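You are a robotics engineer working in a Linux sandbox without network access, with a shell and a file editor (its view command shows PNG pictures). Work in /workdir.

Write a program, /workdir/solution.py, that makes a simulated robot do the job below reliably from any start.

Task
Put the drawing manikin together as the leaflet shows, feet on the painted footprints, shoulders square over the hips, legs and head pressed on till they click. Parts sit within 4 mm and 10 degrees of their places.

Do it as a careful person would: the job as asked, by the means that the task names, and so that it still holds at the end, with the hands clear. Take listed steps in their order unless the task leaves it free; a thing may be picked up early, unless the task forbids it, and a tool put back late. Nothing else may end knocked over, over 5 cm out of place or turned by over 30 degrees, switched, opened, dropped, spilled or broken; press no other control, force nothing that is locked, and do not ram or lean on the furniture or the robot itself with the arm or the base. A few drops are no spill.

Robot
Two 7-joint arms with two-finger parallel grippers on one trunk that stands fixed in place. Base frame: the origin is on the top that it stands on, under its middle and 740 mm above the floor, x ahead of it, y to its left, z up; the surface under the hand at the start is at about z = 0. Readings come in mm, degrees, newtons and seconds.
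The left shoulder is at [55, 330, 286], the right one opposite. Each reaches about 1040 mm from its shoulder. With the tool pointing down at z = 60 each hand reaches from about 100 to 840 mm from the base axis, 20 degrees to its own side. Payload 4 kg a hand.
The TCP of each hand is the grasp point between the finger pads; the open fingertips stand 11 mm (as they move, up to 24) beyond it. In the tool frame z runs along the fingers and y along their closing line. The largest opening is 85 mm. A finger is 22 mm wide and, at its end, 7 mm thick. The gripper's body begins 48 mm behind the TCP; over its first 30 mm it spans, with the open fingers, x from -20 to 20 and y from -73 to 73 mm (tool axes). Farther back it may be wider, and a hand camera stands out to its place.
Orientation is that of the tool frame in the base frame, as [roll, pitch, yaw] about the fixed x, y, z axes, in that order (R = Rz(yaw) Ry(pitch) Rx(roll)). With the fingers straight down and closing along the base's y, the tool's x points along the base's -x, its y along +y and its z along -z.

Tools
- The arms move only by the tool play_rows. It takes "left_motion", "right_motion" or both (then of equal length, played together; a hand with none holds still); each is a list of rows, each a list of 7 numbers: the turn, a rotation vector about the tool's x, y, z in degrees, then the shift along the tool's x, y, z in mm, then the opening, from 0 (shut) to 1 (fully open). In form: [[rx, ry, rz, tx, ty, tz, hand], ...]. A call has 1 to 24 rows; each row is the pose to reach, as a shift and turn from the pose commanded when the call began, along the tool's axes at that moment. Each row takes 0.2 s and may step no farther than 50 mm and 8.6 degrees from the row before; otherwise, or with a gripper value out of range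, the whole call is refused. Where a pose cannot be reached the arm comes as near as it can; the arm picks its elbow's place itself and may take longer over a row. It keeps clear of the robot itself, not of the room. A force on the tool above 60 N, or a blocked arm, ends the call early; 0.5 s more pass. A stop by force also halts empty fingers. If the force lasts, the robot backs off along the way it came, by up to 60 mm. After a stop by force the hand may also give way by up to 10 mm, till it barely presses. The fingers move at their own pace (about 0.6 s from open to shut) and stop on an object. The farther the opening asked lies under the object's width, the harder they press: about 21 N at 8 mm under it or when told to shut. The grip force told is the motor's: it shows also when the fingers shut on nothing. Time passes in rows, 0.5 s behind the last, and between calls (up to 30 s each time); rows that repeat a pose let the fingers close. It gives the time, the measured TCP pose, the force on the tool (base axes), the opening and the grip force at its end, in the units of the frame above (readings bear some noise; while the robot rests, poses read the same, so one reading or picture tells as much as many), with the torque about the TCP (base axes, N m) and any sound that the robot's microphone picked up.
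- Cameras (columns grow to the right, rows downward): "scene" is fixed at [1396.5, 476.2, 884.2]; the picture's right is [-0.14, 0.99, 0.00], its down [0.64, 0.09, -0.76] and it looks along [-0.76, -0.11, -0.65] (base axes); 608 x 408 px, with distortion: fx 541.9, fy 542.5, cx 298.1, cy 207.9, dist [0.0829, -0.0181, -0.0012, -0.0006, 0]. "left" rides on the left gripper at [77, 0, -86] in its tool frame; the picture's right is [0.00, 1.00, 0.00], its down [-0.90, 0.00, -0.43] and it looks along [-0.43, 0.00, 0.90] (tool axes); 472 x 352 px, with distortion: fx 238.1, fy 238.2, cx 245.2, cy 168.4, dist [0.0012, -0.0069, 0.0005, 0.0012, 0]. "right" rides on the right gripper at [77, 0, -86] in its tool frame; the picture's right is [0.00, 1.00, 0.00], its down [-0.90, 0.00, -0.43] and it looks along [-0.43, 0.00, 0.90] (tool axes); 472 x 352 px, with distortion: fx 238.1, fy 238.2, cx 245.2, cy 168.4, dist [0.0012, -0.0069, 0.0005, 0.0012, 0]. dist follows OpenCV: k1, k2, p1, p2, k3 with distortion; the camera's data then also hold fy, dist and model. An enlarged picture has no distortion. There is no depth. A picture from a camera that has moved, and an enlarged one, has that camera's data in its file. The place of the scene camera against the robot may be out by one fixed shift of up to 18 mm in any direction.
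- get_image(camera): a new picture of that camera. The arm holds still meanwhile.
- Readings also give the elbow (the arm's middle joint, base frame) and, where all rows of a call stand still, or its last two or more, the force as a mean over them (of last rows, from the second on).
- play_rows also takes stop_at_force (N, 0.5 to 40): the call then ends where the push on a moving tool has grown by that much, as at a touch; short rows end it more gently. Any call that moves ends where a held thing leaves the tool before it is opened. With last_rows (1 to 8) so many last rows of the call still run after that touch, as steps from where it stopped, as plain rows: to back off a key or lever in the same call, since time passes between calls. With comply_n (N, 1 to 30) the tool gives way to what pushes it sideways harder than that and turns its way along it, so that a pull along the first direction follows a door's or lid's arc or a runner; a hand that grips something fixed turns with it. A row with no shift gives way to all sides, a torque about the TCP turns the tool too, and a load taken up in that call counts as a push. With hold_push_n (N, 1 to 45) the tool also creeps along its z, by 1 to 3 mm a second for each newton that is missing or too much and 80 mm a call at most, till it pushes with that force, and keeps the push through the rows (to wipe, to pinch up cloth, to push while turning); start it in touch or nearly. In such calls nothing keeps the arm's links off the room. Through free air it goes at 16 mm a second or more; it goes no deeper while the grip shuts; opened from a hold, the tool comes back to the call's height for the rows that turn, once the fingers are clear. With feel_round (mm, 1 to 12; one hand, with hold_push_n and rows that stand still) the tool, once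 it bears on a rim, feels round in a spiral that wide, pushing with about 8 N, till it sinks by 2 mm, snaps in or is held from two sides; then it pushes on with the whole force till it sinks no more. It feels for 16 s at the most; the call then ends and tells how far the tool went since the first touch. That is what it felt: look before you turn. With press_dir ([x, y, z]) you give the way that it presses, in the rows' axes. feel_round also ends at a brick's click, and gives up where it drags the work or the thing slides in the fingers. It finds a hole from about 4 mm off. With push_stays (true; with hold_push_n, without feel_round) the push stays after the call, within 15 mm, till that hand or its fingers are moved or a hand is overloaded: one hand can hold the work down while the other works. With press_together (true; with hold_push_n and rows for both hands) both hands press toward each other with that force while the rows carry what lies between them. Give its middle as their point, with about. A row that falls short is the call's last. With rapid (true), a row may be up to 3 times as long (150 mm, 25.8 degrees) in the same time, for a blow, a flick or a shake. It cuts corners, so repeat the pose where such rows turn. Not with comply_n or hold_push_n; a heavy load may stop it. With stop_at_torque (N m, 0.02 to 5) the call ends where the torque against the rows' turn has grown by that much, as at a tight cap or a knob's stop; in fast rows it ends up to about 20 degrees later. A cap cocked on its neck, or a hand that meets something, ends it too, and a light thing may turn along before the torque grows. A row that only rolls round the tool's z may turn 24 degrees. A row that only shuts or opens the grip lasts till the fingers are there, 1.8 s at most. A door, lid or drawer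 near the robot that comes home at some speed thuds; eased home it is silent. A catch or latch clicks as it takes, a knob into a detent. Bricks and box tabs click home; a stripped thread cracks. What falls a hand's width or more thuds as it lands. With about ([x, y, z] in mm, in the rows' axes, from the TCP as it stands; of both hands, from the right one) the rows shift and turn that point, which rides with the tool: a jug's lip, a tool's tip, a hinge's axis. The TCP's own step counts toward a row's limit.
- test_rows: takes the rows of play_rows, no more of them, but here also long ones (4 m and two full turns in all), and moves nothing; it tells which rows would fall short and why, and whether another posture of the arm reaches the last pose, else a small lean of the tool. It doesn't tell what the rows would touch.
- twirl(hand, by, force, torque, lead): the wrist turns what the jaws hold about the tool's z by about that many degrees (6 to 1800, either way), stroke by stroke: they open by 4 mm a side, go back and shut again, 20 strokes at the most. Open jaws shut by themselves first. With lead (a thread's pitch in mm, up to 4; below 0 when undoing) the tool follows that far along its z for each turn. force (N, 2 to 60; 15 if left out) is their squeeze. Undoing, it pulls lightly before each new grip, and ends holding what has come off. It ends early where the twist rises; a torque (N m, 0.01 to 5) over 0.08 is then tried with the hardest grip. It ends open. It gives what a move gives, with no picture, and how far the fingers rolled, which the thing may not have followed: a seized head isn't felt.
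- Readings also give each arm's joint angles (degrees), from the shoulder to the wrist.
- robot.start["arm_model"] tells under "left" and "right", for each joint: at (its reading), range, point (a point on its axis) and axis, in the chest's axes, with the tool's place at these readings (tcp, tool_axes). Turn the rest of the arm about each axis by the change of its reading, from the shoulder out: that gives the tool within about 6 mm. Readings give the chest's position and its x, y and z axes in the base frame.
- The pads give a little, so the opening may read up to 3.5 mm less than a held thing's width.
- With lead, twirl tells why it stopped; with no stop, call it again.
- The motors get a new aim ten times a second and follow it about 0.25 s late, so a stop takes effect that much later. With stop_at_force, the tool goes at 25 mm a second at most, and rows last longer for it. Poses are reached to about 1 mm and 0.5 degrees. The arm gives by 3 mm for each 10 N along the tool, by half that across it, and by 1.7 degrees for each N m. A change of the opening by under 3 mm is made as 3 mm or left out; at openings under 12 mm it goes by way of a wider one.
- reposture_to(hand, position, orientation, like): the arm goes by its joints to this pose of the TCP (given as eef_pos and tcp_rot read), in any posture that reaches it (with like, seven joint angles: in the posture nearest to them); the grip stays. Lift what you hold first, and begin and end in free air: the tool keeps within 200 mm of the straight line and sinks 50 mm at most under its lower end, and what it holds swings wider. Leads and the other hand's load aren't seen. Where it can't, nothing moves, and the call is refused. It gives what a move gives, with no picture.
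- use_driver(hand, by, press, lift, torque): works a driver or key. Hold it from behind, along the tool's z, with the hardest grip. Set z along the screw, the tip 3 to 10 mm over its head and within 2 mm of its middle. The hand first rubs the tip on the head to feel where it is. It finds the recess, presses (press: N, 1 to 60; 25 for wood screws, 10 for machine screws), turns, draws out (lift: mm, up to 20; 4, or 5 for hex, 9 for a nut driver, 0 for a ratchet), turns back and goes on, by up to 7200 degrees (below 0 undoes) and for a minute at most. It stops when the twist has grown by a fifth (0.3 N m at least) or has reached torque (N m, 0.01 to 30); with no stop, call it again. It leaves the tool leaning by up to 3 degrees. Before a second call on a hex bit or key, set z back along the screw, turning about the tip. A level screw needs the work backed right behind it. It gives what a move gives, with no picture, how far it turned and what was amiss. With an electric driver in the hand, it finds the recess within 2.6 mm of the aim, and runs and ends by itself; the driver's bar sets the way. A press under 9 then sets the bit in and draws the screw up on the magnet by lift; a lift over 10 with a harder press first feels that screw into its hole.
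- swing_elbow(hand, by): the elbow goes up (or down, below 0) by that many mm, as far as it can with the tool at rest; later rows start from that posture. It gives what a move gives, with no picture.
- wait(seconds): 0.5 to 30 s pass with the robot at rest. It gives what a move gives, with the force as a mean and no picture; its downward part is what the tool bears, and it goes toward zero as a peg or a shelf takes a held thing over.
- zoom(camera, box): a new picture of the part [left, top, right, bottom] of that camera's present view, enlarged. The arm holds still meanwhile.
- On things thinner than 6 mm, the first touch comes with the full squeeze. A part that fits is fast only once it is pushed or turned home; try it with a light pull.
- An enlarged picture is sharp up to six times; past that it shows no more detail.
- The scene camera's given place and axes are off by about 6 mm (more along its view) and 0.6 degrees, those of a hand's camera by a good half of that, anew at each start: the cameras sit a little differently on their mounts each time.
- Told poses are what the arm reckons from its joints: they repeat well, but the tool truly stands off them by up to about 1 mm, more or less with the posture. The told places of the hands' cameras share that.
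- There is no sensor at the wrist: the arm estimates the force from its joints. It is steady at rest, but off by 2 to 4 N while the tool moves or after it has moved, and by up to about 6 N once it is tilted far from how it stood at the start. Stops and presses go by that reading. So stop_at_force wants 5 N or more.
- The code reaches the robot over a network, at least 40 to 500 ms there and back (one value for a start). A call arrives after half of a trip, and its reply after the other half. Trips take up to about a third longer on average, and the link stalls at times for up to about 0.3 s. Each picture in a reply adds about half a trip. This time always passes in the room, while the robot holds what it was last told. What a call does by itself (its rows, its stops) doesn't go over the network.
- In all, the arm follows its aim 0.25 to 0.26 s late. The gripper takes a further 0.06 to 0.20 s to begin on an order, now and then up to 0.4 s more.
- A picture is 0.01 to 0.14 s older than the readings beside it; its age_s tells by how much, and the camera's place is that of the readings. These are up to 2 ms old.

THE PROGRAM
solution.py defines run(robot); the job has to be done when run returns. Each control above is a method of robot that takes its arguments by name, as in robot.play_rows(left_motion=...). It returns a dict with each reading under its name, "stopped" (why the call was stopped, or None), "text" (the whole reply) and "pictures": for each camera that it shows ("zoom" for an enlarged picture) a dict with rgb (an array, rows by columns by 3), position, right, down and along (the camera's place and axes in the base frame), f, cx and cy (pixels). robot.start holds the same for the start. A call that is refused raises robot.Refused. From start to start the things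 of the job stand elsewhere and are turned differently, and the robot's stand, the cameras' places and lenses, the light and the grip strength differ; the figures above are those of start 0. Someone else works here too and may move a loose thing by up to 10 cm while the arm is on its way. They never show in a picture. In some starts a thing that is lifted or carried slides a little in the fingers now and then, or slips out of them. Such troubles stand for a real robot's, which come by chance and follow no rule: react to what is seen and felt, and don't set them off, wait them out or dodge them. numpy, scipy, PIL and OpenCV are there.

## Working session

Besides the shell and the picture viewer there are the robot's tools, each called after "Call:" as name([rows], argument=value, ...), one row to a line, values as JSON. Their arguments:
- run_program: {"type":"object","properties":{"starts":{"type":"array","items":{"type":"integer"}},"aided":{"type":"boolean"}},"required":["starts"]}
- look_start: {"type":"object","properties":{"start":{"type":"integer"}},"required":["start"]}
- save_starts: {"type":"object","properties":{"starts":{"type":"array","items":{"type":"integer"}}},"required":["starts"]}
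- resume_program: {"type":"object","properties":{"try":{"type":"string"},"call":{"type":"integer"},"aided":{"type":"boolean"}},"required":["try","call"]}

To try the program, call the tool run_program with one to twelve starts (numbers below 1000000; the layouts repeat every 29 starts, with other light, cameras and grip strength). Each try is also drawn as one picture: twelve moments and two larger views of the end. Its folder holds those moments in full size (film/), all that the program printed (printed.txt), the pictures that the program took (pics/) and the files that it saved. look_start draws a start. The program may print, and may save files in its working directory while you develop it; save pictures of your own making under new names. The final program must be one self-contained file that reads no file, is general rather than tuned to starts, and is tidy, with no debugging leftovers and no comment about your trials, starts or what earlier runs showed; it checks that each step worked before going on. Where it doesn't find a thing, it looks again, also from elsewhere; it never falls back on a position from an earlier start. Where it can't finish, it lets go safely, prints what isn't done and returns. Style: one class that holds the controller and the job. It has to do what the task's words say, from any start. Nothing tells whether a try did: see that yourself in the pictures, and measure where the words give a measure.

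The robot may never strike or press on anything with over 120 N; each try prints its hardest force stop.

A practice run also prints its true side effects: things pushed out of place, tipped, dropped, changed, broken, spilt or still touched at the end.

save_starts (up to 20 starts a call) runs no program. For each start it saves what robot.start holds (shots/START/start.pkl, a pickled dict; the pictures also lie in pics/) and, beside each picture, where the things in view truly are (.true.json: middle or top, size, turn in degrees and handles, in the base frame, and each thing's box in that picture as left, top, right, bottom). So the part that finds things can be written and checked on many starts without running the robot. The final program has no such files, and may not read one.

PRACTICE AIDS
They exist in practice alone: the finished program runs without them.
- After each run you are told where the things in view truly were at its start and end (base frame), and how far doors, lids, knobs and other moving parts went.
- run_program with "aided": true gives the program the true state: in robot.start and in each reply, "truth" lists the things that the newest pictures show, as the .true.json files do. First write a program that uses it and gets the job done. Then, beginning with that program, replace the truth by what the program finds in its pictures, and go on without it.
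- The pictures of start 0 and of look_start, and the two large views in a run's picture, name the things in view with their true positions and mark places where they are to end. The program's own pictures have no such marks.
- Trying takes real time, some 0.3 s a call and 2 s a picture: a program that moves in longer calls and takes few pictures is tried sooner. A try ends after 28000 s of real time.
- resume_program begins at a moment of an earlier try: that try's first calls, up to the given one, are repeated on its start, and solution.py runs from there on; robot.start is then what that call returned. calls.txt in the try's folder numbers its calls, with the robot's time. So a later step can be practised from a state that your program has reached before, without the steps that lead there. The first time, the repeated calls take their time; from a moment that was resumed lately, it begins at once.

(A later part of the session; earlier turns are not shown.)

```bash
cd /workdir; cat src/20_vision.py; sed -n 1,140p src/40_look.py; grep -n "neck" runs/045_start298/detail.txt | head -60
```

```text
# ---------------------------------------------------------------- pictures

# How warmth and brightness tend to drop across the outline of each tone.
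EDGE_SIGNS = {"light": (1, 0), "dark": (1, -0.5), "steel": (-0.5, 0), "black": (0, -1), "white": (-1, 1),
              "grey": (-1, 0), "hole": (0, -1), "crease": (0, 0)}


def tints(colours):
    """Log ratios of red to green and of green to blue."""
    return -np.diff(np.log(colours + 4), axis=-1)


def read_view(picture, camera):
    """A picture with its camera's pose; hiders and load will list what stands in the way."""
    image = cv2.GaussianBlur(picture["rgb"].astype(np.float32), (0, 0), 0.8)
    return SimpleNamespace(image=image, camera=camera, f=picture["f"], centre=np.array([picture["cx"], picture["cy"]]),
                           size=np.array(image.shape[1::-1]), hiders=[], load=[])


def shrunk(view, factor):
    image = cv2.resize(view.image, None, fx=factor, fy=factor, interpolation=cv2.INTER_AREA)
    return changed(view, image=image, f=view.f * factor, centre=(view.centre + 0.5) * factor - 0.5,
                   size=np.array(image.shape[1::-1]))


def project(view, points):
    """Pixels and depths of points."""
    local = (points - view.camera[:3, 3]) @ view.camera[:3, :3]
    depth = np.maximum(local[..., 2], 1.0)
    return local[..., :2] / depth[..., None] * view.f + view.centre, depth


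def on_level(view, pixels, height):
    """The points at a height that show at some pixels."""
    rays = (pixels - view.centre) / view.f @ view.camera[:3, :2].T + view.camera[:3, 2]
    return view.camera[:3, 3] + rays * (height - view.camera[2, 3]) / np.minimum(rays[..., 2:], -0.05)


def in_frame(view, pixels, border=0.0):
    return ((pixels >= border) & (pixels <= view.size - 1 - border)).all(-1)


def sample(image, pixels):
    """Values of an image at a two-dimensional array of pixels."""
    return cv2.remap(image, pixels.astype(np.float32), None, cv2.INTER_LINEAR, borderMode=cv2.BORDER_REPLICATE)


def hidden(view, points, body, place, grow):
    """Which points a body, grown by so much, hides from the camera."""
    back = inverse(place)
    eye, points = apply(back, view.camera[:3, 3]), apply(back, points)
    result, rays = np.zeros(len(points), bool), unit(points - eye)
    for piece in body.pieces:
        middle = piece.points.mean(0)
        reach = np.linalg.norm(piece.points - middle, axis=1).max() + abs(grow)
        open_ones = np.flatnonzero(~result & (np.linalg.norm(np.cross(rays, middle - eye), axis=1) < reach))
        slope = (points[open_ones] - eye) @ piece.planes[:, :3].T
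        slope[np.abs(slope) < 1e-9] = 1e-9
        crossing = (grow - piece.planes[:, 3] - piece.planes[:, :3] @ eye) / slope
        enters = np.where(slope < 0, crossing, 0.0).max(1)
        result[open_ones] = enters < np.where(slope > 0, crossing, 1.0).min(1)
    return result


def in_sight(view, points):
    """Which points are in the picture and behind nothing else that is known."""
    pixels, depth = project(view, points)
    seen = in_frame(view, pixels, 3) & (depth > 20)
    for body, place, grow in view.hiders:
        seen[seen] = ~hidden(view, points[seen], body, place, grow)
    return seen


def outline(view, body, place, spacing=1.0):
    """Points on the edges that a body shows, with their pixels, outward normals and piece or mark."""
    found, lifts = [], [np.zeros(3)] * len(body.pieces) + [place[:3, :3] @ m.lift for m in body.marks]
    for owner, item in enumerate(body.pieces + body.marks):
        loop = apply(place, item.points)
        pixels, depth = project(view, loop)
        order = cv2.convexHull(pixels.astype(np.float32), returnPoints=False)[:, 0]
        loop, pixels, depth = (a[np.r_[order, order[0]]] for a in (loop, pixels, depth))
        sides = np.diff(pixels, axis=0)
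        run = np.r_[0, np.cumsum(np.linalg.norm(sides, axis=1) + 1e-6)]
        step = max(3.0, spacing * view.f / depth.mean(), run[-1] / 250)
        stops = np.arange(step / 2, run[-1], step)
        side = np.searchsorted(run, stops) - 1
        share = (stops - run[side]) / np.diff(run)[side]
        share = share * depth[side] / (share * depth[side] + (1 - share) * depth[side + 1])
        points = loop[side] + share[:, None] * (loop[side + 1] - loop[side])
        normals, plain = unit(sides[side])[:, ::-1] * (1, -1), np.ones(len(side), bool)
        if lifts[owner].any():
            sunk = project(view, points + lifts[owner])[0] - project(view, points)[0]
            plain = (sunk * normals).sum(1) > -1.2 * view.f / depth.mean()
            plain &= unit(view.camera[:3, 3] - loop[0]) @ unit(lifts[owner]) > 0.3
        found.append(np.column_stack([points, normals, np.full(len(side), owner)])[plain])
    found = np.vstack(found)
    found = found[in_sight(view, found[:, :3])]
    found = found[~hidden(view, found[:, :3] + np.array(lifts)[found[:, 5].astype(int)], body, place, -0.15)]
    pixels, depth = project(view, found[:, :3])
    owners, signs = found[:, 5].astype(int), np.array([EDGE_SIGNS[item.tone] for item in body.pieces + body.marks])
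    return SimpleNamespace(points=found[:, :3], pixels=pixels, normals=found[:, 3:5], owners=owners,
                           signs=signs[owners], scale=view.f / depth)


def find_edges(view, line, reach):
    """For outline points, how many mm outward the best edge within reach lies, and how far to trust it."""
    span = max(2.5, reach * np.median(line.scale))
    step = max(0.5, span / 14)
    offsets = np.arange(-np.ceil(span / step) - 2, np.ceil(span / step) + 3) * step
    across = line.pixels[:, None] + offsets[:, None] * line.normals[:, None]
    sideways = line.normals[:, None, ::-1] * (1.5, -1.5)
    colours = sum(sample(view.image, across + s * sideways) for s in (-1, 0, 1)) / 3
    drop = colours[:, :-4] - colours[:, 4:] if step < 0.8 else colours[:, 1:-3] - colours[:, 3:-1]
    drop /= 25 + colours.mean((1, 2), keepdims=True)
    tint = tints(colours + 8)
    fading = tint[:, :-4] - tint[:, 4:]
    contrast = np.hypot(np.abs(drop).mean(2), 1.5 * np.linalg.norm(fading, axis=2))
    expected = line.signs[:, :1] * (fading @ (1, 0.5)) / 0.06 + line.signs[:, 1:] * drop.mean(2) / 0.15
    fitting = (1 + np.clip(expected, -0.85, 2))[:, 1:-1]
    offsets, inner = offsets[3:-3], contrast[:, 1:-1]
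    peaks = (inner >= contrast[:, :-2]) & (inner >= contrast[:, 2:])
    merit = peaks * np.sqrt(inner) * fitting * np.exp(-0.5 * (offsets / span) ** 2)
    best, rows = merit.argmax(1), np.arange(len(merit))
    before, top, after = (contrast[rows, best + i] for i in range(3))
    fine = np.clip(0.5 * (after - before) / np.maximum(2 * top - before - after, 1e-6), -0.5, 0.5)
    misses = (offsets[best] + fine * step) / line.scale
    trust = peaks.any(1) * np.clip(top / 0.12 - 0.25, 0, 1) * np.minimum(fitting[rows, best] / 2, 1)
    return misses, trust * in_sight(view, line.points + misses[:, None] * line.normals @ view.camera[:3, :2].T)


def edge_equations(view, body, place, reach):
    """Weighted outline points: how each one's edge moves as the point does, and how far it has to."""
    line = outline(view, body, place, max(1.0, reach / 2))
    if len(line.points) < 3:
        return np.empty((0, 3)), np.empty((0, 3)), np.empty(0)
    misses, trust = find_edges(view, line, reach)
    slant = ((line.pixels - view.centre) * line.normals).sum(1) / view.f
    pulls = np.column_stack([line.normals, -slant]) @ view.camera[:3, :3].T
    blur = np.hypot(0.12, 0.5 / line.scale)
    weights = np.sqrt(trust) / (1 + (misses / np.maximum(blur, reach / 3)) ** 2) / (3 * blur)
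    return line.points, pulls * weights[:, None], misses * weights


def fit(views, body, pivot, doubt, widest=4.0, start=None):
    """The motion that lays a body's outline on the edges in the pictures, sought at first so many mm round it.

    doubt tells how far (mm, degrees) the body may be out along and about the axes of the pose pivot."""
    stiffness = 1 / (np.array(doubt, float) * ((1,) * 3 + (np.pi / 180,) * 3)) ** 2
    pivot = squared(pivot)
    moved = np.eye(4) if start is None else inverse(pivot) @ start @ pivot
    for reach in [*np.geomspace(widest, 0.5, int(3 * np.log(widest / 0.5)) + 2), 0.5]:
        place = pivot @ moved @ inverse(pivot)
        numbers = np.r_[moved[:3, 3], Rotation.from_matrix(moved[:3, :3]).as_rotvec()]
        points, pulls, misses = map(np.concatenate, zip(*(edge_equations(v, body, place, reach) for v in views)))
        pulls = pulls @ pivot[:3, :3]
        rows = np.hstack([pulls, np.cross(apply(inverse(pivot), points) - moved[:3, 3], pulls)])
        step = np.linalg.solve(rows.T @ rows + np.diag(stiffness), rows.T @ misses - stiffness * numbers)
        moved = pose(moved[:3, 3] + step[:3], Rotation.from_rotvec(step[3:]).as_matrix() @ moved[:3, :3])
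    return squared(pivot @ moved @ inverse(pivot))


def on_edges(view, body, place):
    """How many mm of a body's outline a view shows, if that is enough to judge by, and how many of them lie on edges."""
    line = outline(view, body, place)
    each = np.maximum(1.0, 3 / line.scale)
    if each.sum() <= 17:
        return 0.0, 0.0
    misses, trust = find_edges(view, line, 1.2)
    return each.sum(), each @ ((trust > 0.15) & (np.abs(misses) < np.hypot(0.45, 0.9 / line.scale)))


def agreement(views, body, place, expected=0.0):
    """The least share of a body's outline that lies on edges, over the views that show enough of it.

    Of outline that the views were expected to show, in mm, but that is hidden, a third counts as found."""
    shown, found = np.array([on_edges(view, body, place) for view in views]).T
    whole = np.maximum(shown, expected)
    return min((found + (whole - shown) / 3)[shown > 0] / whole[shown > 0], default=0.0)


def evidence(views, body, place):
    """How many mm more of a body's outline lie on edges than off them."""
    return sum(2 * found - shown for shown, found in (on_edges(view, body, place) for view in views))


def best_fit(views, body, pivot, doubt, reach, enough, others=()):
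    """As fit, but tried from other starts too, and anew from all round the result till the agreement is enough.

    Also tells that agreement."""
    nudges = 1.5 * np.vstack([np.diag(doubt), -np.diag(doubt)])
    nudges = pivot @ motions(nudges[np.abs(nudges).max(1) > 3.5]) @ inverse(pivot)
    best, starts = (np.eye(4), -1.0), [np.eye(4), *others]
    expected = [on_edges(view, body, np.eye(4))[0] for view in views]
    while best[1] < enough and starts:
        fits = [fit(views, body, pivot, doubt, reach, start) for start in starts]
        moved, share = max(((m, agreement(views, body, m, expected)) for m in fits), key=lambda pair: pair[1])
        if share < best[1] + 0.04:
            break
        best, starts = (moved, share), [moved @ nudge for nudge in nudges]
    return best

    # ------------------------------------------------------------ looking

    def look(self, hand, points=None, margin=0.0):
        """A view from a hand's camera, enlarged to some points with so many mm round them."""
        whole = self.robot.start["pictures"][hand]
        size = np.array(whole["rgb"].shape[1::-1], float)
        low, high = np.zeros(2), size
        if points is not None:
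            local = apply(inverse(self.tool(hand) @ self.mount[hand]), np.reshape(points, (-1, 3)))
            scale = whole["f"] / np.maximum(local[:, 2:], 30)
            pixels = local[:, :2] * scale + (whole["cx"], whole["cy"])
            low = np.clip((pixels - margin * scale).min(0), 0, size - 30)
            high = np.clip((pixels + margin * scale).max(0), low + 30, size)
        picture = self.call("zoom", camera=hand, box=[*low.tolist(), *high.tolist()])["pictures"]["zoom"]
        view = read_view(picture, self.tool(hand) @ self.mount[hand])
        view.hiders = [(shape(self.width(h)), self.tool(h), 1.5) for h in HANDS for shape in (finger_pads, finger_links)]
        view.load = [] if self.held is None else [(SHAPES[self.held.kind], self.held.place, 1.5)]
        return view

    def preview(self, hand, tool):
        """A view that tells what a hand's camera would see from a tool pose, past the fingers and what they hold."""
        view = read_view(self.robot.start["pictures"][hand], tool @ self.mount[hand])
        if self.held is not None:
            view.hiders = [(shape(self.width(hand)), tool, 1.5) for shape in (finger_pads, finger_links)]
            view.hiders.append((SHAPES[self.held.kind], tool @ self.held.hold, 1.5))
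        return view

    def look_at(self, hand, things, margin):
        return self.look(hand, joined(things).points, margin)

    def amid(self, views, things, grow=1.5):
        """The views, with all else that is known to be there, grown by so much, hiding these things."""
        others = [(SHAPES[t.kind], t.place, 6.0 if t.kind == "leaflet" else grow) for t in self.loose + self.figure
                  if t.kind != "stud" and not any(t is s for s in things)]
        carried = any(t is self.held for t in things)
        return [changed(view, hiders=view.hiders + others + ([] if carried else view.load)) for view in views]

    def measure(self, views, things, pivot, doubt, reach=4.0, enough=0.8, grow=1.5):
        """The motion that brings things from where they are thought to be to where the views show them.

        Also tells the share of their outline that agrees with the views then."""
        return best_fit(self.amid(views, things, grow), joined(things), pivot, doubt, reach, enough)

    def calibrate(self, hand):
        """Finds where the hand's camera sits, from the finger pads that it sees."""
        width, tool = self.width(hand), self.tool(hand)
        views = [self.look(hand, apply(tool, (0, side * (width / 2 + 5), fingertip(width) - 15)), 30) for side in (-1, 1)]
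        views = [changed(view, hiders=[(finger_links(width), np.eye(4), 1.0)]) for view in views]
        pads, steps = finger_pads(width), np.linspace(-7, 7, 5)
        for offset in sorted(product(steps, steps, (-4, 4)), key=np.linalg.norm):
            mount = shift(*offset) @ CAMERA_MOUNT
            for reach in (4, 1):
                moved = fit([changed(view, camera=mount) for view in views], pads, mount, (4, 4, 4, 0.01, 0.01, 0.01), reach)
                mount = inverse(moved) @ mount
            share = np.mean([agreement([changed(view, camera=mount)], pads, np.eye(4)) for view in views])
            if share > self.mount_share[hand]:
                self.mount[hand], self.mount_share[hand] = mount, share
            if share > CALIBRATED + 0.05:
                break

    def face(self, hand, target, distance):
        """Brings a hand's camera to where it sees a point from above. Tells whether it got there."""
        aim = apply(CAMERA_MOUNT, (0, -0.1 * distance, distance))
        goals = [pose(target) @ turn("z", yaw) @ turn("y", 180 + lean) @ pose(-aim)
                 for yaw in range(0, 360, 30) for lean in (0, -18, 18)]
        return self.visit_nearest(hand, goals, opening=None if self.held else MAX_OPENING)

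    # ------------------------------------------------------------ finding the parts

    def ground(self, points):
        """The height of table, board or plinth under some points."""
        on_board = (np.abs(apply(inverse(self.board), points)[..., :2]) < (380, 150)).all(-1)
        on_plinth = np.linalg.norm((points - self.figure[0].place[:3, 3])[..., :2], axis=-1) < 60
        return np.where(on_plinth, 30.0, 10.0 * on_board)

    def wood_in(self, hand, view):
        """The maps of the wood in a view that no known thing accounts for."""
        fixtures = [(SHAPES[t.kind], t.place, 3.0) for t in self.figure + self.loose if t.kind in ("plinth", "rack")]
        view = self.amid([changed(view, hiders=view.hiders + fixtures)], [])[0]
        return wood_maps(view, self.board, self.grey[hand])

    def refine(self, view, small, maps, guess, enough=0.0):
        """A part fitted to a view from a guess, with the merit of that fit; most parts are to be found upright."""
        body, place = SHAPES[guess.kind], guess.place
        standing = abs(place[2, 2]) > 0.999
        if standing:
            place = shift(z=self.ground(place[:3, 3]) - apply(place, body.points)[:, 2].min()) @ place
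        thing, pivot = SimpleNamespace(kind=guess.kind, place=place), pose(apply(place, body.centre))
        doubt = (2.3, 2.3, 0.8, *[0.2 if standing else 5] * 2, 5)
        moved, thing.share = self.measure([view], [thing], pivot, doubt, enough=enough)
        thing.place = moved @ place
        _, covered, size = slide(small, maps, body, thing.place, 0)
        seen = ((silhouette(small, body, thing.place) % 3 > 0) & maps.any(2)).sum()
        thing.upright = thing.kind == "stud" or is_upright(thing.kind, thing.place)
        thing.merit = min(covered / max(maps.sum(2).clip(0).sum(), 1), 1) + thing.share + 0.1 * thing.upright
        thing.sound = thing.share > 0.75 or (thing.share > 0.4 and covered > 0.5 * seen and seen > 0.3 * size)
        return thing

    def likely_poses(self, kind, spot):
        """The ways in which a part may rest at a spot, each with its centre over the origin."""
        poses, body = list(rest_poses(kind)), SHAPES[kind]
        local = apply(inverse(self.board), spot)[:2]
        beyond = np.abs(local) - (380, 150)
        if abs(beyond.max()) < 30 and kind not in LIMBS:
            outward = self.board[:3, :2] @ (np.sign(local) * (beyond == beyond.max()))
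            for angle in (18, 34):
                lean = pose(axes=Rotation.from_rotvec(angle * np.cross(UP, outward), degrees=True).as_matrix())
                leaning = [lean @ rest for rest in rest_poses(kind) if is_upright(kind, rest)]
                poses += [shift(*-apply(p, body.centre)[:2], -apply(p, body.points)[:, 2].min()) @ p for p in leaning]
        return poses

    def guesses(self, small, maps, patch):
        """The kinds and poses of the missing parts whose outlines cover a patch of wood best."""
        found, reach = [], int(np.sqrt(patch.mask.sum())) + 8
        for kind in [kind for kind in PARTS if kind in self.sought()]:
            for rest in self.likely_poses(kind, patch.middle):
                height = apply(rest, SHAPES[kind].centre)[2]
                floor = self.ground(on_level(small, patch.pixel, height + 10))
                place = pose(on_level(small, patch.pixel, height + floor) - height * UP) @ rest
                place, covered, _ = slide(small, maps, SHAPES[kind], place, reach)
                found.append((covered * (1.1 if is_upright(kind, place) else 1), kind, place))
        found.sort(key=lambda entry: -entry[0])
        best = []
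        for covered, kind, place in found[:150]:
            if len(best) < 9 and covered > 0.6 * found[0][0] and all(
                    kind != other or difference(kind, place, pose_) > (17 if kind != "leg" else 32) for other, pose_ in best):
                best.append((kind, place))
        for kind, place in best:
            body = SHAPES[kind]
            for step in (5, 2):
                pivot = pose(apply(place, body.centre))
                turns = [pivot @ turn("z", yaw) @ inverse(pivot) @ place for yaw in (0, -step, step)]
                place = max((slide(small, maps, body, each, 6) for each in turns), key=lambda slid: slid[1])[0]
            yield SimpleNamespace(kind=kind, place=self.let_down(small, body, place))
            if np.ptp(self.ground(apply(place, body.points))) > 0 and kind in LIMBS:
                yield SimpleNamespace(kind=kind, place=settled(body, place, self.ground))

    def let_down(self, view, body, place):
        """A body's pose, moved along the line of sight till it touches the ground."""
10:       identify 14 [ 132. -183.   20.] [] -> ('neck', array([ 128.1, -190.3,    7.6]), [0.39, 0.92, -0.02], 1.62) 2.5
24:       identify 26 [ 129. -190.    8.] ['neck'] -> ('neck', array([ 129.1, -189.1,    7.7]), [0.36, 0.92, -0.11], 1.71) 3.0
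247:       identify 104 [ 129. -189.    8.] ['neck'] -> ('neck', array([ 129.7, -188.2,    7.6]), [0.38, 0.93, -0.03], 1.73) 1.5
389:===== grip neck 72 ('cost', 234, 'width', 15, 'at', array([ 7.1, 17.5, -4.9]), 'z', array([-0.3, -0.8,  0.5]), 'y', array([-0.9,  0.4, -0. ]), 'tilt', 28) 2.3
391:       identify 148 [ 130. -188.    8.] ['neck'] -> ('neck', array([ 130.8, -188.1,    7.6]), [0.37, 0.93, -0.01], 1.72) 1.2
392:       fit confirm 149 ['neck'] [-0.2 -0.2  0.5] [-0.5  0.1  0.8] 0.98
393:===== grip neck 72 ('cost', 232, 'width', 15, 'at', array([ 6.9, 17.6, -4.9]), 'z', array([-0.3, -0.8,  0.5]), 'y', array([-0.9,  0.4, -0. ]), 'tilt', 29) 2.2
395:       fit confirm 150 ['neck'] [ 0.  -0.3  1.2] [ 0.2 -0.3 -0. ] 0.98
422:       fit inspect 155 ['neck'] [ 0.   0.1 -1.3] [-0.3  0.1 -0. ] 0.35
423:       fit inspect 155 ['neck'] [ 0.   0.1 -8.5] [0.1 0.1 0. ] 0.31
424:       fit inspect 155 ['neck'] [-0.   0.   1.3] [-0. -0. -0.] 0.11
430:       fit inspect 156 ['neck'] [-0.1  0.   7.8] [-0.1 -0.3 -0. ] 0.19
431:       fit inspect 156 ['neck'] [ 0.  -0.  -2.7] [ 0.1  0.2 -0. ] 0.24
432:       fit inspect 156 ['neck'] [ 0.1 -0.  -5.8] [ 0.1  0.2 -0. ] 0.24
435:       fit inspect 157 ['neck'] [ 0.  -0.  -0.2] [0.  0.1 0. ] 0.08
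436:       fit inspect 157 ['neck'] [ 0.   0.  -0.4] [-0.   0.1 -0. ] 0.13
437:       fit inspect 157 ['neck'] [-0.1  0.   1.5] [-0.1 -0.2  0.1] 0.18
440:       fit inspect 158 ['neck'] [ 0. -0. -1.] [0.  0.2 0. ] 0.17
441:       fit inspect 158 ['neck'] [-0.  -0.1 -1.8] [ 0.2 -0.   0. ] 0.22
442:       fit inspect 158 ['neck'] [ 0.1 -0.1 -4.7] [ 0.3  0.3 -0.1] 0.15
466:The neck doesn't show clearly on its seat, but it went on and lies nowhere else.
486:       fit measure_seat 184 ['chest', 'neck'] [-0.6  0.1  0.1] [ 0.1  0.  -0.2] 0.79
488:       fit measure_seat 186 ['chest', 'neck'] [-0.2  0.  -0.6] [0.1 0.  0.3] 0.52
489:       fit measure_seat 186 ['chest', 'neck'] [ 0.3 -0.4 -0. ] [-0. -0.  0.] 0.6
496:       fit measure_seat 187 ['chest', 'neck'] [ 0.2 -0.8  0.2] [ 0.  -0.   3.7] 0.56
```

```bash
cd /workdir; sed -n 385,510p runs/045_start298/detail.txt | cut -c1-200; cat dev/arm300.py; grep -n "def rest_poses" -A25 src/25_detect.py; python3 dev/show.py runs/045_start298/log.pkl '[151,152,153,154,155,156,157,158]' 4 0.6
```

```text
 848.7 play r 4  [ 463.2 -312.5  399.4] q [-141  -19 -122   74  -16   95  -14] F [-1.  -0.6 -0.3] w 85.3 0.1 
       fit measure_seat 146 ['chest'] [-0.2 -0.5  0.9] [ 0.   0.1 -0.4] 0.64
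       fit measure_seat 146 ['chest'] [ 0.5 -0.1 -0. ] [-0.  -0.   0.3] 0.75
The look round gives None
===== grip neck 72 ('cost', 234, 'width', 15, 'at', array([ 7.1, 17.5, -4.9]), 'z', array([-0.3, -0.8,  0.5]), 'y', array([-0.9,  0.4, -0. ]), 'tilt', 28) 2.3
 872.6 play r 11  [ 475.8 -169.7  104. ] q [-155  -26 -160  131  -99   20  119] F [-1.3 -1.5 -0.8] w 29.6 0.0 
       identify 148 [ 130. -188.    8.] ['neck'] -> ('neck', array([ 130.8, -188.1,    7.6]), [0.37, 0.93, -0.01], 1.72) 1.2
       fit confirm 149 ['neck'] [-0.2 -0.2  0.5] [-0.5  0.1  0.8] 0.98
===== grip neck 72 ('cost', 232, 'width', 15, 'at', array([ 6.9, 17.6, -4.9]), 'z', array([-0.3, -0.8,  0.5]), 'y', array([-0.9,  0.4, -0. ]), 'tilt', 29) 2.2
 877.6 play r 3  [ 455.1 -127.2   88.4] q [-138  -30 -150  133 -114   23  125] F [-1.7 -1.3 -1. ] w 29.6 0.0 
       fit confirm 150 ['neck'] [ 0.  -0.3  1.2] [ 0.2 -0.3 -0. ] 0.98
 881.5 play r 15 {'stop_at_force': 9} [ 484.  -108.9   28.2] q [-136  -44 -148  129 -126   32  131] F [-2.7 -1.5  0.1] w 29.6 0.1 
 882.6 play r 1  [ 484.  -108.8   28.2] q [-136  -44 -148  129 -126   32  131] F [-2.6 -1.5  0.2] w 15.0 31.2 
 887.2 play r 20 {'stop_at_force': 7} [ 484.4 -109.6   64.3] q [-136  -38 -148  128 -116   27  123] F [-1.6 -1.8 -1.6] w 15.0 30.9 
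 892.4 play r 19  [ 373.9 -314.5  338.6] q [ -87  -41 -100  106   21   72   78] F [-3.4  2.4 -3.9] w 15.0 31.2 
 902.5 play r 16  [ 369.3 -332.1  349.9] q [-82 -26 -98 108  25  72  88] F [-2.4  1.5 -2.4] w 15.0 30.1 
 904.2 repo r 0  [ 375.  -314.9  439.7] q [ -89  -24 -112   95   36   91   74] F [-3.7  1.4 -4.1] w 15.0 30.6 
 905.6 play r 4  [ 374.9 -313.9  339.1] q [ -93  -32 -115  106   30   77   66] F [-4.1  2.1 -2.4] w 15.0 30.9 
 909.4 play r 4  [ 374.3 -314.1  440.8] q [ -89  -24 -112   95   36   92   74] F [-1.9  2.1 -2.9] w 15.0 31.0 
 910.1 repo r 0  [ 374.8 -314.5  439.7] q [ -89  -24 -112   95   36   91   74] F [-2.2  2.8 -3.4] w 15.0 31.4 
 911.5 play r 4  [ 375.7 -313.7  339.5] q [ -93  -32 -116  106   30   77   65] F [-3.2  1.8 -1.6] w 15.0 30.7 
 915.2 play r 4  [ 376.2 -313.9  440.3] q [ -90  -24 -112   94   36   91   74] F [-3.9  1.9 -3. ] w 15.0 31.1 
 916.0 repo r 0  [ 375.1 -314.7  440.1] q [ -89  -24 -112   95   36   91   74] F [-4.1  1.4 -3.1] w 15.0 31.0 
 917.3 play r 4  [ 374.9 -313.5  339.5] q [ -93  -31 -116  106   31   77   66] F [-1.5  1.9 -3. ] w 15.0 30.5 
Trying again: the arm finds no way there.
 919.2 play r 5  [ 432.8 -288.4  340.3] q [ -82  -22 -114  118   50   59   65] F [-3.7  0.1 -3.4] w 15.0 31.0 
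       fit measure_seat 152 ['chest'] [ 2.9 -0.5 -1. ] [-0.2 -0.1  1. ] 0.81
 921.5 play r 3  [ 410.2 -331.6  323.6] q [ -76  -14 -109  127   56   56   59] F [-3.8  1.  -3.3] w 15.0 30.8 
       fit measure_seat 154 ['chest'] [-3.2  1.3 -1. ] [0.  0.1 0.4] 0.81
       fit measure_seat 154 ['chest'] [-0.4  0.   0.1] [-0.   0.  -0.4] 0.83
 923.9 play r 6 {'stop_at_force': 8} [ 411.  -333.7  302.1] q [ -81  -18 -111  129   56   51   57] F [-4.8  1.  -3.2] w 15.0 30.7 
 925.4 play r 12 {'stop_at_force': 7} [ 412.  -333.4  298.7] q [ -81  -19 -111  129   56   50   57] F [-4.9 -0.1 -2.3] w 15.0 30.8 ["stopped in row 5 (right hand): the force on the tool changed by as 
 942.3 play r 2 {'hold_push_n': 11, 'feel_round': 4} [ 412.6 -333.5  297.4] q [ -81  -21 -109  129   54   48   58] F [-4.7  1.5  5. ] w 15.0 30.4 ['the right tool went since the first touch: [0.1, -0.
 946.7 play r 19 {'hold_push_n': 11} [ 412.7 -333.6  287.7] q [ -81  -23 -109  131   55   45   57] F [-4.7  1.7  8.1] w 15.0 31.4 
 948.2 play r 1  [ 412.6 -333.5  287.8] q [ -81  -23 -109  130   55   45   57] F [-3.5  0.6 -3.2] w 22.1 0.1 
 949.5 play r 4  [ 381.8 -298.3  312.9] q [ -69  -19 -108  126   49   59   59] F [-3.8 -0.1 -3.7] w 22.1 0.1 
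       fit measure_seat 155 ['chest'] [ 0.3 -0.1 -0.2] [-0.  -0.  -0.4] 0.73
       fit inspect 155 ['neck'] [ 0.   0.1 -1.3] [-0.3  0.1 -0. ] 0.35
       fit inspect 155 ['neck'] [ 0.   0.1 -8.5] [0.1 0.1 0. ] 0.31
       fit inspect 155 ['neck'] [-0.   0.   1.3] [-0. -0. -0.] 0.11
 957.2 repo r 0  [ 331.5 -353.2  327.9] q [-89 -20 -95 107  14  78 103] F [-1.4  1.9 -2.1] w 22.1 0.0 
 960.0 repo r 0  [ 379.9 -315.2  398.9] q [-107  -18  -82   88  -18   95  144] F [-2.1 -1.7 -1.1] w 22.1 0.1 
 961.0 play r 2  [ 379.7 -315.4  398.8] q [-107  -18  -82   88  -18   95  144] F [-1.8 -1.5 -0.9] w 22.1 0.2 
 962.7 play r 2  [ 379.8 -315.4  398.7] q [-107  -18  -82   88  -18   95  144] F [-1.8 -1.3 -1. ] w 85.3 0.1 
       fit measure_seat 156 ['chest'] [0.2 0.1 0.3] [0.2 0.  0.1] 0.88
       fit inspect 156 ['neck'] [-0.1  0.   7.8] [-0.1 -0.3 -0. ] 0.19
       fit inspect 156 ['neck'] [ 0.  -0.  -2.7] [ 0.1  0.2 -0. ] 0.24
       fit inspect 156 ['neck'] [ 0.1 -0.  -5.8] [ 0.1  0.2 -0. ] 0.24
 966.5 play r 4  [ 422.1 -403.3  398.4] q [-139  -22  -97   80  -22   97  159] F [-0.2 -0.1 -0.9] w 85.3 0.1 
       fit measure_seat 157 ['chest'] [ 0.3 -1.   0.2] [-0.  -0.  -0.3] 0.77
       fit inspect 157 ['neck'] [ 0.  -0.  -0.2] [0.  0.1 0. ] 0.08
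       fit inspect 157 ['neck'] [ 0.   0.  -0.4] [-0.   0.1 -0. ] 0.13
       fit inspect 157 ['neck'] [-0.1  0.   1.5] [-0.1 -0.2  0.1] 0.18
 970.7 play r 4  [ 472.4 -317.1  399.1] q [-136  -28 -100   72  -28  101  148] F [-0.1  0.3 -1.3] w 85.3 0.0 
       fit measure_seat 158 ['chest'] [ 0.4  0.7 -0.1] [-0.  -0.   0.3] 0.73
       fit inspect 158 ['neck'] [ 0. -0. -1.] [0.  0.2 0. ] 0.17
       fit inspect 158 ['neck'] [-0.  -0.1 -1.8] [ 0.2 -0.   0. ] 0.22
       fit inspect 158 ['neck'] [ 0.1 -0.1 -4.7] [ 0.3  0.3 -0.1] 0.15
 976.0 play r 4  [ 435.6 -263.3  301.8] q [-118  -29  -97   94  -29   83  144] F [-0.5 -0.3 -0.7] w 85.3 0.0 
       identify 160 [116.  57.  30.] ['head'] -> ('head', array([117.1,  58.2,  29.7]), [-0.0, -0.0, 1.0], 1.85) 0.1
 979.1 play r 7  [273.9 -99.3 302.8] q [-68 -34 -74 104 -32  87 119] F [-0.4  0.4 -1.1] w 85.3 0.1 
       identify 162 [117.  58.  30.] ['head'] -> ('head', array([116.1,  59.6,  29.9]), [-0.0, -0.0, 1.0], 1.82) 0.1
 982.4 play r 12  [ 597.7 -426.4  300.3] q [-165  -45 -114   60  -41   96  158] F [-1.8  0.  -1.3] w 85.3 0.0 
 985.1 play r 10  [443.2 -85.4 302.4] q [-108  -38 -102   80  -37   90  122] F [-0.7 -0.7 -0.7] w 85.3 0.0 
       identify 165 [116.  60.  30.] ['head'] -> ('head', array([116.8,  59.5,  29.7]), [-0.0, 0.0, 1.0], 1.8) 0.1
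 987.4 play r 7  [ 613.8 -257.6  302.2] q [-149  -47 -113   56  -43   99  140] F [-0.8  0.3 -1.8] w 85.3 0.0 
       identify 167 [117.  60.  30.] ['head'] -> ('head', array([117.5,  58.3,  29.6]), [-0.0, -0.0, 1.0], 1.81) 0.2
 990.3 play r 9  [ 272.5 -253.9  302.3] q [-68 -27 -54 115 -22  82 141] F [ 0.  -0.6 -1.3] w 85.3 0.1 
       identify 169 [117.  58.  30.] ['head'] -> ('head', array([116. ,  58.3,  29.9]), [-0.0, -0.0, 1.0], 1.81) 0.2
 992.6 play r 5  [ 398.4 -349.8  269.3] q [-100  -26  -83  113  -16   58  142] F [-1.2  0.9 -0.8] w 85.3 0.2 
       identify 171 [-814.   23.   20.] [] -> None 2.4
       identify 172 [-813.  -72.   20.] [] -> None 2.0
1001.6 play r 10  [285.7  24.2 304.7] q [ -95  -31 -110   86  -42   96  136] F [ 0.1  0.4 -1.5] w 85.3 0.1 
1005.9 play r 15  [ 744.9 -401.3  270.3] q [-164  -59 -110   37  -44   90  141] F [-1.5  0.2 -0.1] w 85.3 0.1 
       identify 175 [-827. -154.   20.] [] -> None 2.2
1012.6 play r 16  [ 116.5 -168.8  304.2] q [-46 -39 -31 127 -30 102 141] F [-0.1 -0.2 -0.1] w 85.3 0.0 
       identify 177 [116.  58.  30.] ['head'] -> ('head', array([114.4,  59. ,  29.8]), [-0.0, -0.0, 1.0], 1.82) 0.2
1022.9 repo r 0  [ 244.  -357.8  266.3] q [-70 -21 -40 125 -14  72 114] F [-0.3  0.4 -1.3] w 85.3 0.1 
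1025.7 repo r 0  [ 410.2 -437.7  328.1] q [-117  -25  -81  102  -17   69  136] F [-1.5 -0.6 -0.6] w 85.3 0.0 
1028.5 repo r 0  [ 560.1 -555.6  309.3] q [-165  -35 -116   77  -26   69  165] F [-0.5 -0.3 -1.4] w 85.3 0.0 
1029.7 play r 3  [ 559.9 -555.7  270.1] q [-164  -36 -117   83  -28   62  166] F [-1.7  0.3 -0.6] w 85.3 0.1 
The neck doesn't show clearly on its seat, but it went on and lies nowhere else.
===== grip head 12 ('cost', 23, 'width', 27, 'at', array([-0. , -0. , 27.9]), 'z', array([ 0.,  0., -1.]), 'y', array([0.9, 0.5, 0. ]), 'tilt', 0) 3.3
1044.7 play r 3  [ 559.6 -555.5  310.4] q [-164  -34 -115   78  -26   68  165] F [-0.9  0.6 -2.1] w 41.1 0.2 
1046.9 repo r 0  [ 540.9 -407.3  292.3] q [-148  -32 -114   84  -28   74  136] F [ 0.4 -1.  -1.8] w 41.1 0.0 
1049.3 repo r 0  [ 482.3 -278.4  280.7] q [-135  -28 -117   89  -26   79  104] F [-1.9 -1.1 -1.2] w 41.1 0.0 
1051.4 repo r 0  [ 397.9 -247.1  279.7] q [-119  -19 -112  100  -18   76  132] F [ 0.5 -1.2 -1.8] w 41.1 0.0 
1053.3 repo r 0  [ 328.6 -288.4  190.5] q [-114  -13 -109  124  -16   52  131] F [-0.4 -0.3  0.3] w 41.1 0.1 
1054.5 play r 3  [ 329. -288.  122.] q [-128  -23 -120  132  -31   41  148] F [-0.3  0.3 -1. ] w 41.1 0.1 
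       identify 180 [114.  59.  30.] ['head'] -> ('head', array([116. ,  58.1,  29.8]), [-0.0, -0.0, 1.0], 1.72) 0.1
       fit confirm 181 ['head'] [0.  0.  0.3] [-0.  -0.   0.6] 0.75
===== grip head 12 ('cost', 18, 'width', 27, 'at', array([-0. , -0. , 27.9]), 'z', array([ 0.,  0., -1.]), 'y', array([1. , 0.3, 0. ]), 'tilt', 0) 3.0
1059.6 play r 3  [ 328.8 -286.2  109. ] q [-128  -26 -119  133  -36   39  138] F [-0.8 -0.6 -0.9] w 41.1 0.0 
       fit confirm 182 ['head'] [ 0.2 -0.  -0.3] [-0.   0.   0.4] 0.74
1064.0 play r 15 {'stop_at_force': 9} [ 327.8 -286.7   37.9] q [-144  -35 -136  138  -58   28  159] F [-0.4 -0.4 -1.4] w 41.1 0.1 
1065.1 play r 1  [ 327.7 -286.2   37.8] q [-143  -35 -136  138  -58   28  159] F [-0.4 -0.6 -1.4] w 26.5 30.3 
1069.7 play r 20 {'stop_at_force': 7} [ 328.6 -286.5   74.1] q [-136  -30 -127  135  -46   34  148] F [-0.8 -0.1 -2.4] w 26.5 31.0 
1082.7 play r 5  [ 327.5 -286.   190.1] q [-111  -15 -104  125  -19   53  120] F [-1.1 -0.2 -2.2] w 26.5 30.6 
1084.4 repo r 0  [ 360.8 -236.9  258. ] q [-107  -20 -101  107  -21   73  126] F [-1.   0.  -2.4] w 26.5 31.0 
1086.0 repo r 0  [ 381.3 -354.2  370.4] q [-116  -20  -83   92  -20   91  127] F [-0.8 -0.8 -0.2] w 26.5 31.0 
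1087.0 play r 2  [ 380.4 -353.8  348.2] q [-114  -20  -83   96  -20   86  127] F [-0.5  0.1 -0.8] w 26.5 30.8 
       fit measure_seat 184 ['chest', 'neck'] [-0.6  0.1  0.1] [ 0.1  0.  -0.2] 0.79
1089.7 play r 3  [ 427.1 -351.   332.7] q [-129  -26  -95   91  -26   87  129] F [-1.5  0.2 -0.6] w 26.5 30.7 
       fit measure_seat 186 ['chest', 'neck'] [-0.2  0.  -0.6] [0.1 0.  0.3] 0.52
       fit measure_seat 186 ['chest', 'neck'] [ 0.3 -0.4 -0. ] [-0. -0.  0.] 0.6
1096.2 play r 6 {'stop_at_force': 8} [ 426.1 -351.   310.4] q [-130  -27  -96   94  -27   84  130] F [-0.4 -0.1 -0.7] w 26.5 30.3 
1098.3 play r 8 {'stop_at_force': 7} [ 427.7 -351.3  302.6] q [-130  -27  -96   96  -27   82  131] F [-0.6 -0.3 -1. ] w 26.5 31.4 ["stopped in row 8 (right hand): the force on the tool changed by as m
1099.8 play r 5 {'hold_push_n': 22} [ 427.6 -352.5  298.2] q [-130  -27  -96   97  -27   81  131] F [-2.3 -0.4 21.1] w 26.5 30.6 
1101.4 play r 5 {'hold_push_n': 26} [ 428.5 -353.   293.2] q [-130  -27  -97   97  -28   80  131] F [-1.9 -1.9 21. ] w 25.8 30.9 ['heard: snap']
1102.8 play r 1  [ 428.5 -353.2  293.4] q [-130  -27  -97   97  -28   80  131] F [-1.7 -0.5 -1.2] w 32.6 0.1 
1104.2 play r 4  [ 426.9 -351.4  338. ] q [-129  -25  -95   90  -25   88  128] F [-0.2 -0.1 -1.3] w 32.6 0.1 
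       fit measure_seat 187 ['chest', 'neck'] [ 0.2 -0.8  0.2] [ 0.  -0.   3.7] 0.56
       fit inspect 187 ['head'] [-0.1  0.1  4. ] [-1.6 -1.6  0.8] 0.63
The manikin is put together.
1107.4 play r 5  [ 563.8 -449.4  339.7] q [-166  -41 -111   61  -38  100  135] F [ 0.2 -0.5 -1.8] w 32.6 0.0 
from cal import *
from PIL import ImageDraw
P=load('044_start300');ks=sorted(P)
cs=[a for a,b in zip(ks,ks[1:]) if P[a]['cx']>400 and P[b]['cx']<0 and b==a+1 and a<45]
off=calib([P[cs[-1]],P[cs[-1]+1]],85.1,False);print(cs,off)
D=inverse(CAMERA_MOUNT)@shift(*off[1])@CAMERA_MOUNT
def V(i,w=26):
    c=cam(P[i]);tool=c@inverse(CAMERA_MOUNT);v=read_view(pic(P[i]),c@D);v.hiders=[(s(w),tool,1.5) for s in(finger_pads,finger_links)];v.tool=tool;return v
chest0=shift(428,-350,208.4)@turn('z',138)
def chest_in(ids,w=26):
    b=joined([SimpleNamespace(kind='chest',place=chest0)])
    m,s=best_fit([V(i,w) for i in ids],b,chest0,(4,4,.7,.3,.3,4),4,0.8);return m@chest0,s
if __name__=='__main__':
  for ids,w in (([340],60),([356],18),([365],26),([368],85),([370],85),([401],18),([412],26),([424],85)):
    c,s=chest_in(ids,w);print(ids,c[:3,3],round(heading(c),1),round(s,2),'view angle',np.degrees(np.arccos(unit(V(ids[0]).camera[:3,3]-c[:3,3]-(0,0,50))[2])).round())
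  for i in (355,358,365): print(i,V(i).tool[:3,3],heading(V(i).tool))
134:def rest_poses(kind):
135-    """The poses, round its centre, in which a part can rest on a level top, with the height of its centre."""
136-    body = SHAPES[kind]
137-    planes = ConvexHull(body.points - body.centre).equations
138-    downs, heights = planes[:, :3], -planes[:, 3]
139-    balanced = ((downs * heights[:, None]) @ downs.T - heights).max(1) < 0.05
140-    steady = np.flatnonzero(balanced & (downs[:, 2] < 0.9) & (heights < 72))
141-    poses = []
142-    for i in steady[np.argsort(heights[steady])]:
143-        if all(angle_between(same[:3, :3] @ downs[i], -other[2, :3]) > 25 for other in poses for same in symmetries(kind)):
144-            axes = Rotation.align_vectors([-UP], [downs[i]])[0].as_matrix()
145-            poses.append(pose((0, 0, heights[i]), axes) @ pose(-body.centre))
146-    turned_poses = []
147-    for rest in poses:
148-        for place in (turn("z", yaw) @ rest for yaw in range(0, 360, 15)):
149-            if all(difference(kind, place, other) > 11 for other in turned_poses[-24:]):
150-                turned_poses.append(place)
151-    return turned_poses
152-
153-
154-def difference(kind, a, b):
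155-    """The angle between two poses of a part, as far as it shows."""
156-    if PARTS[kind].spins > 2:
157-        angle = angle_between(a[:3, 2], b[:3, 2])
158-        return min(angle, 180 - angle) if PARTS[kind].flips else angle
159-    return turning(a @ np.array(symmetries(kind)), b).min()
```

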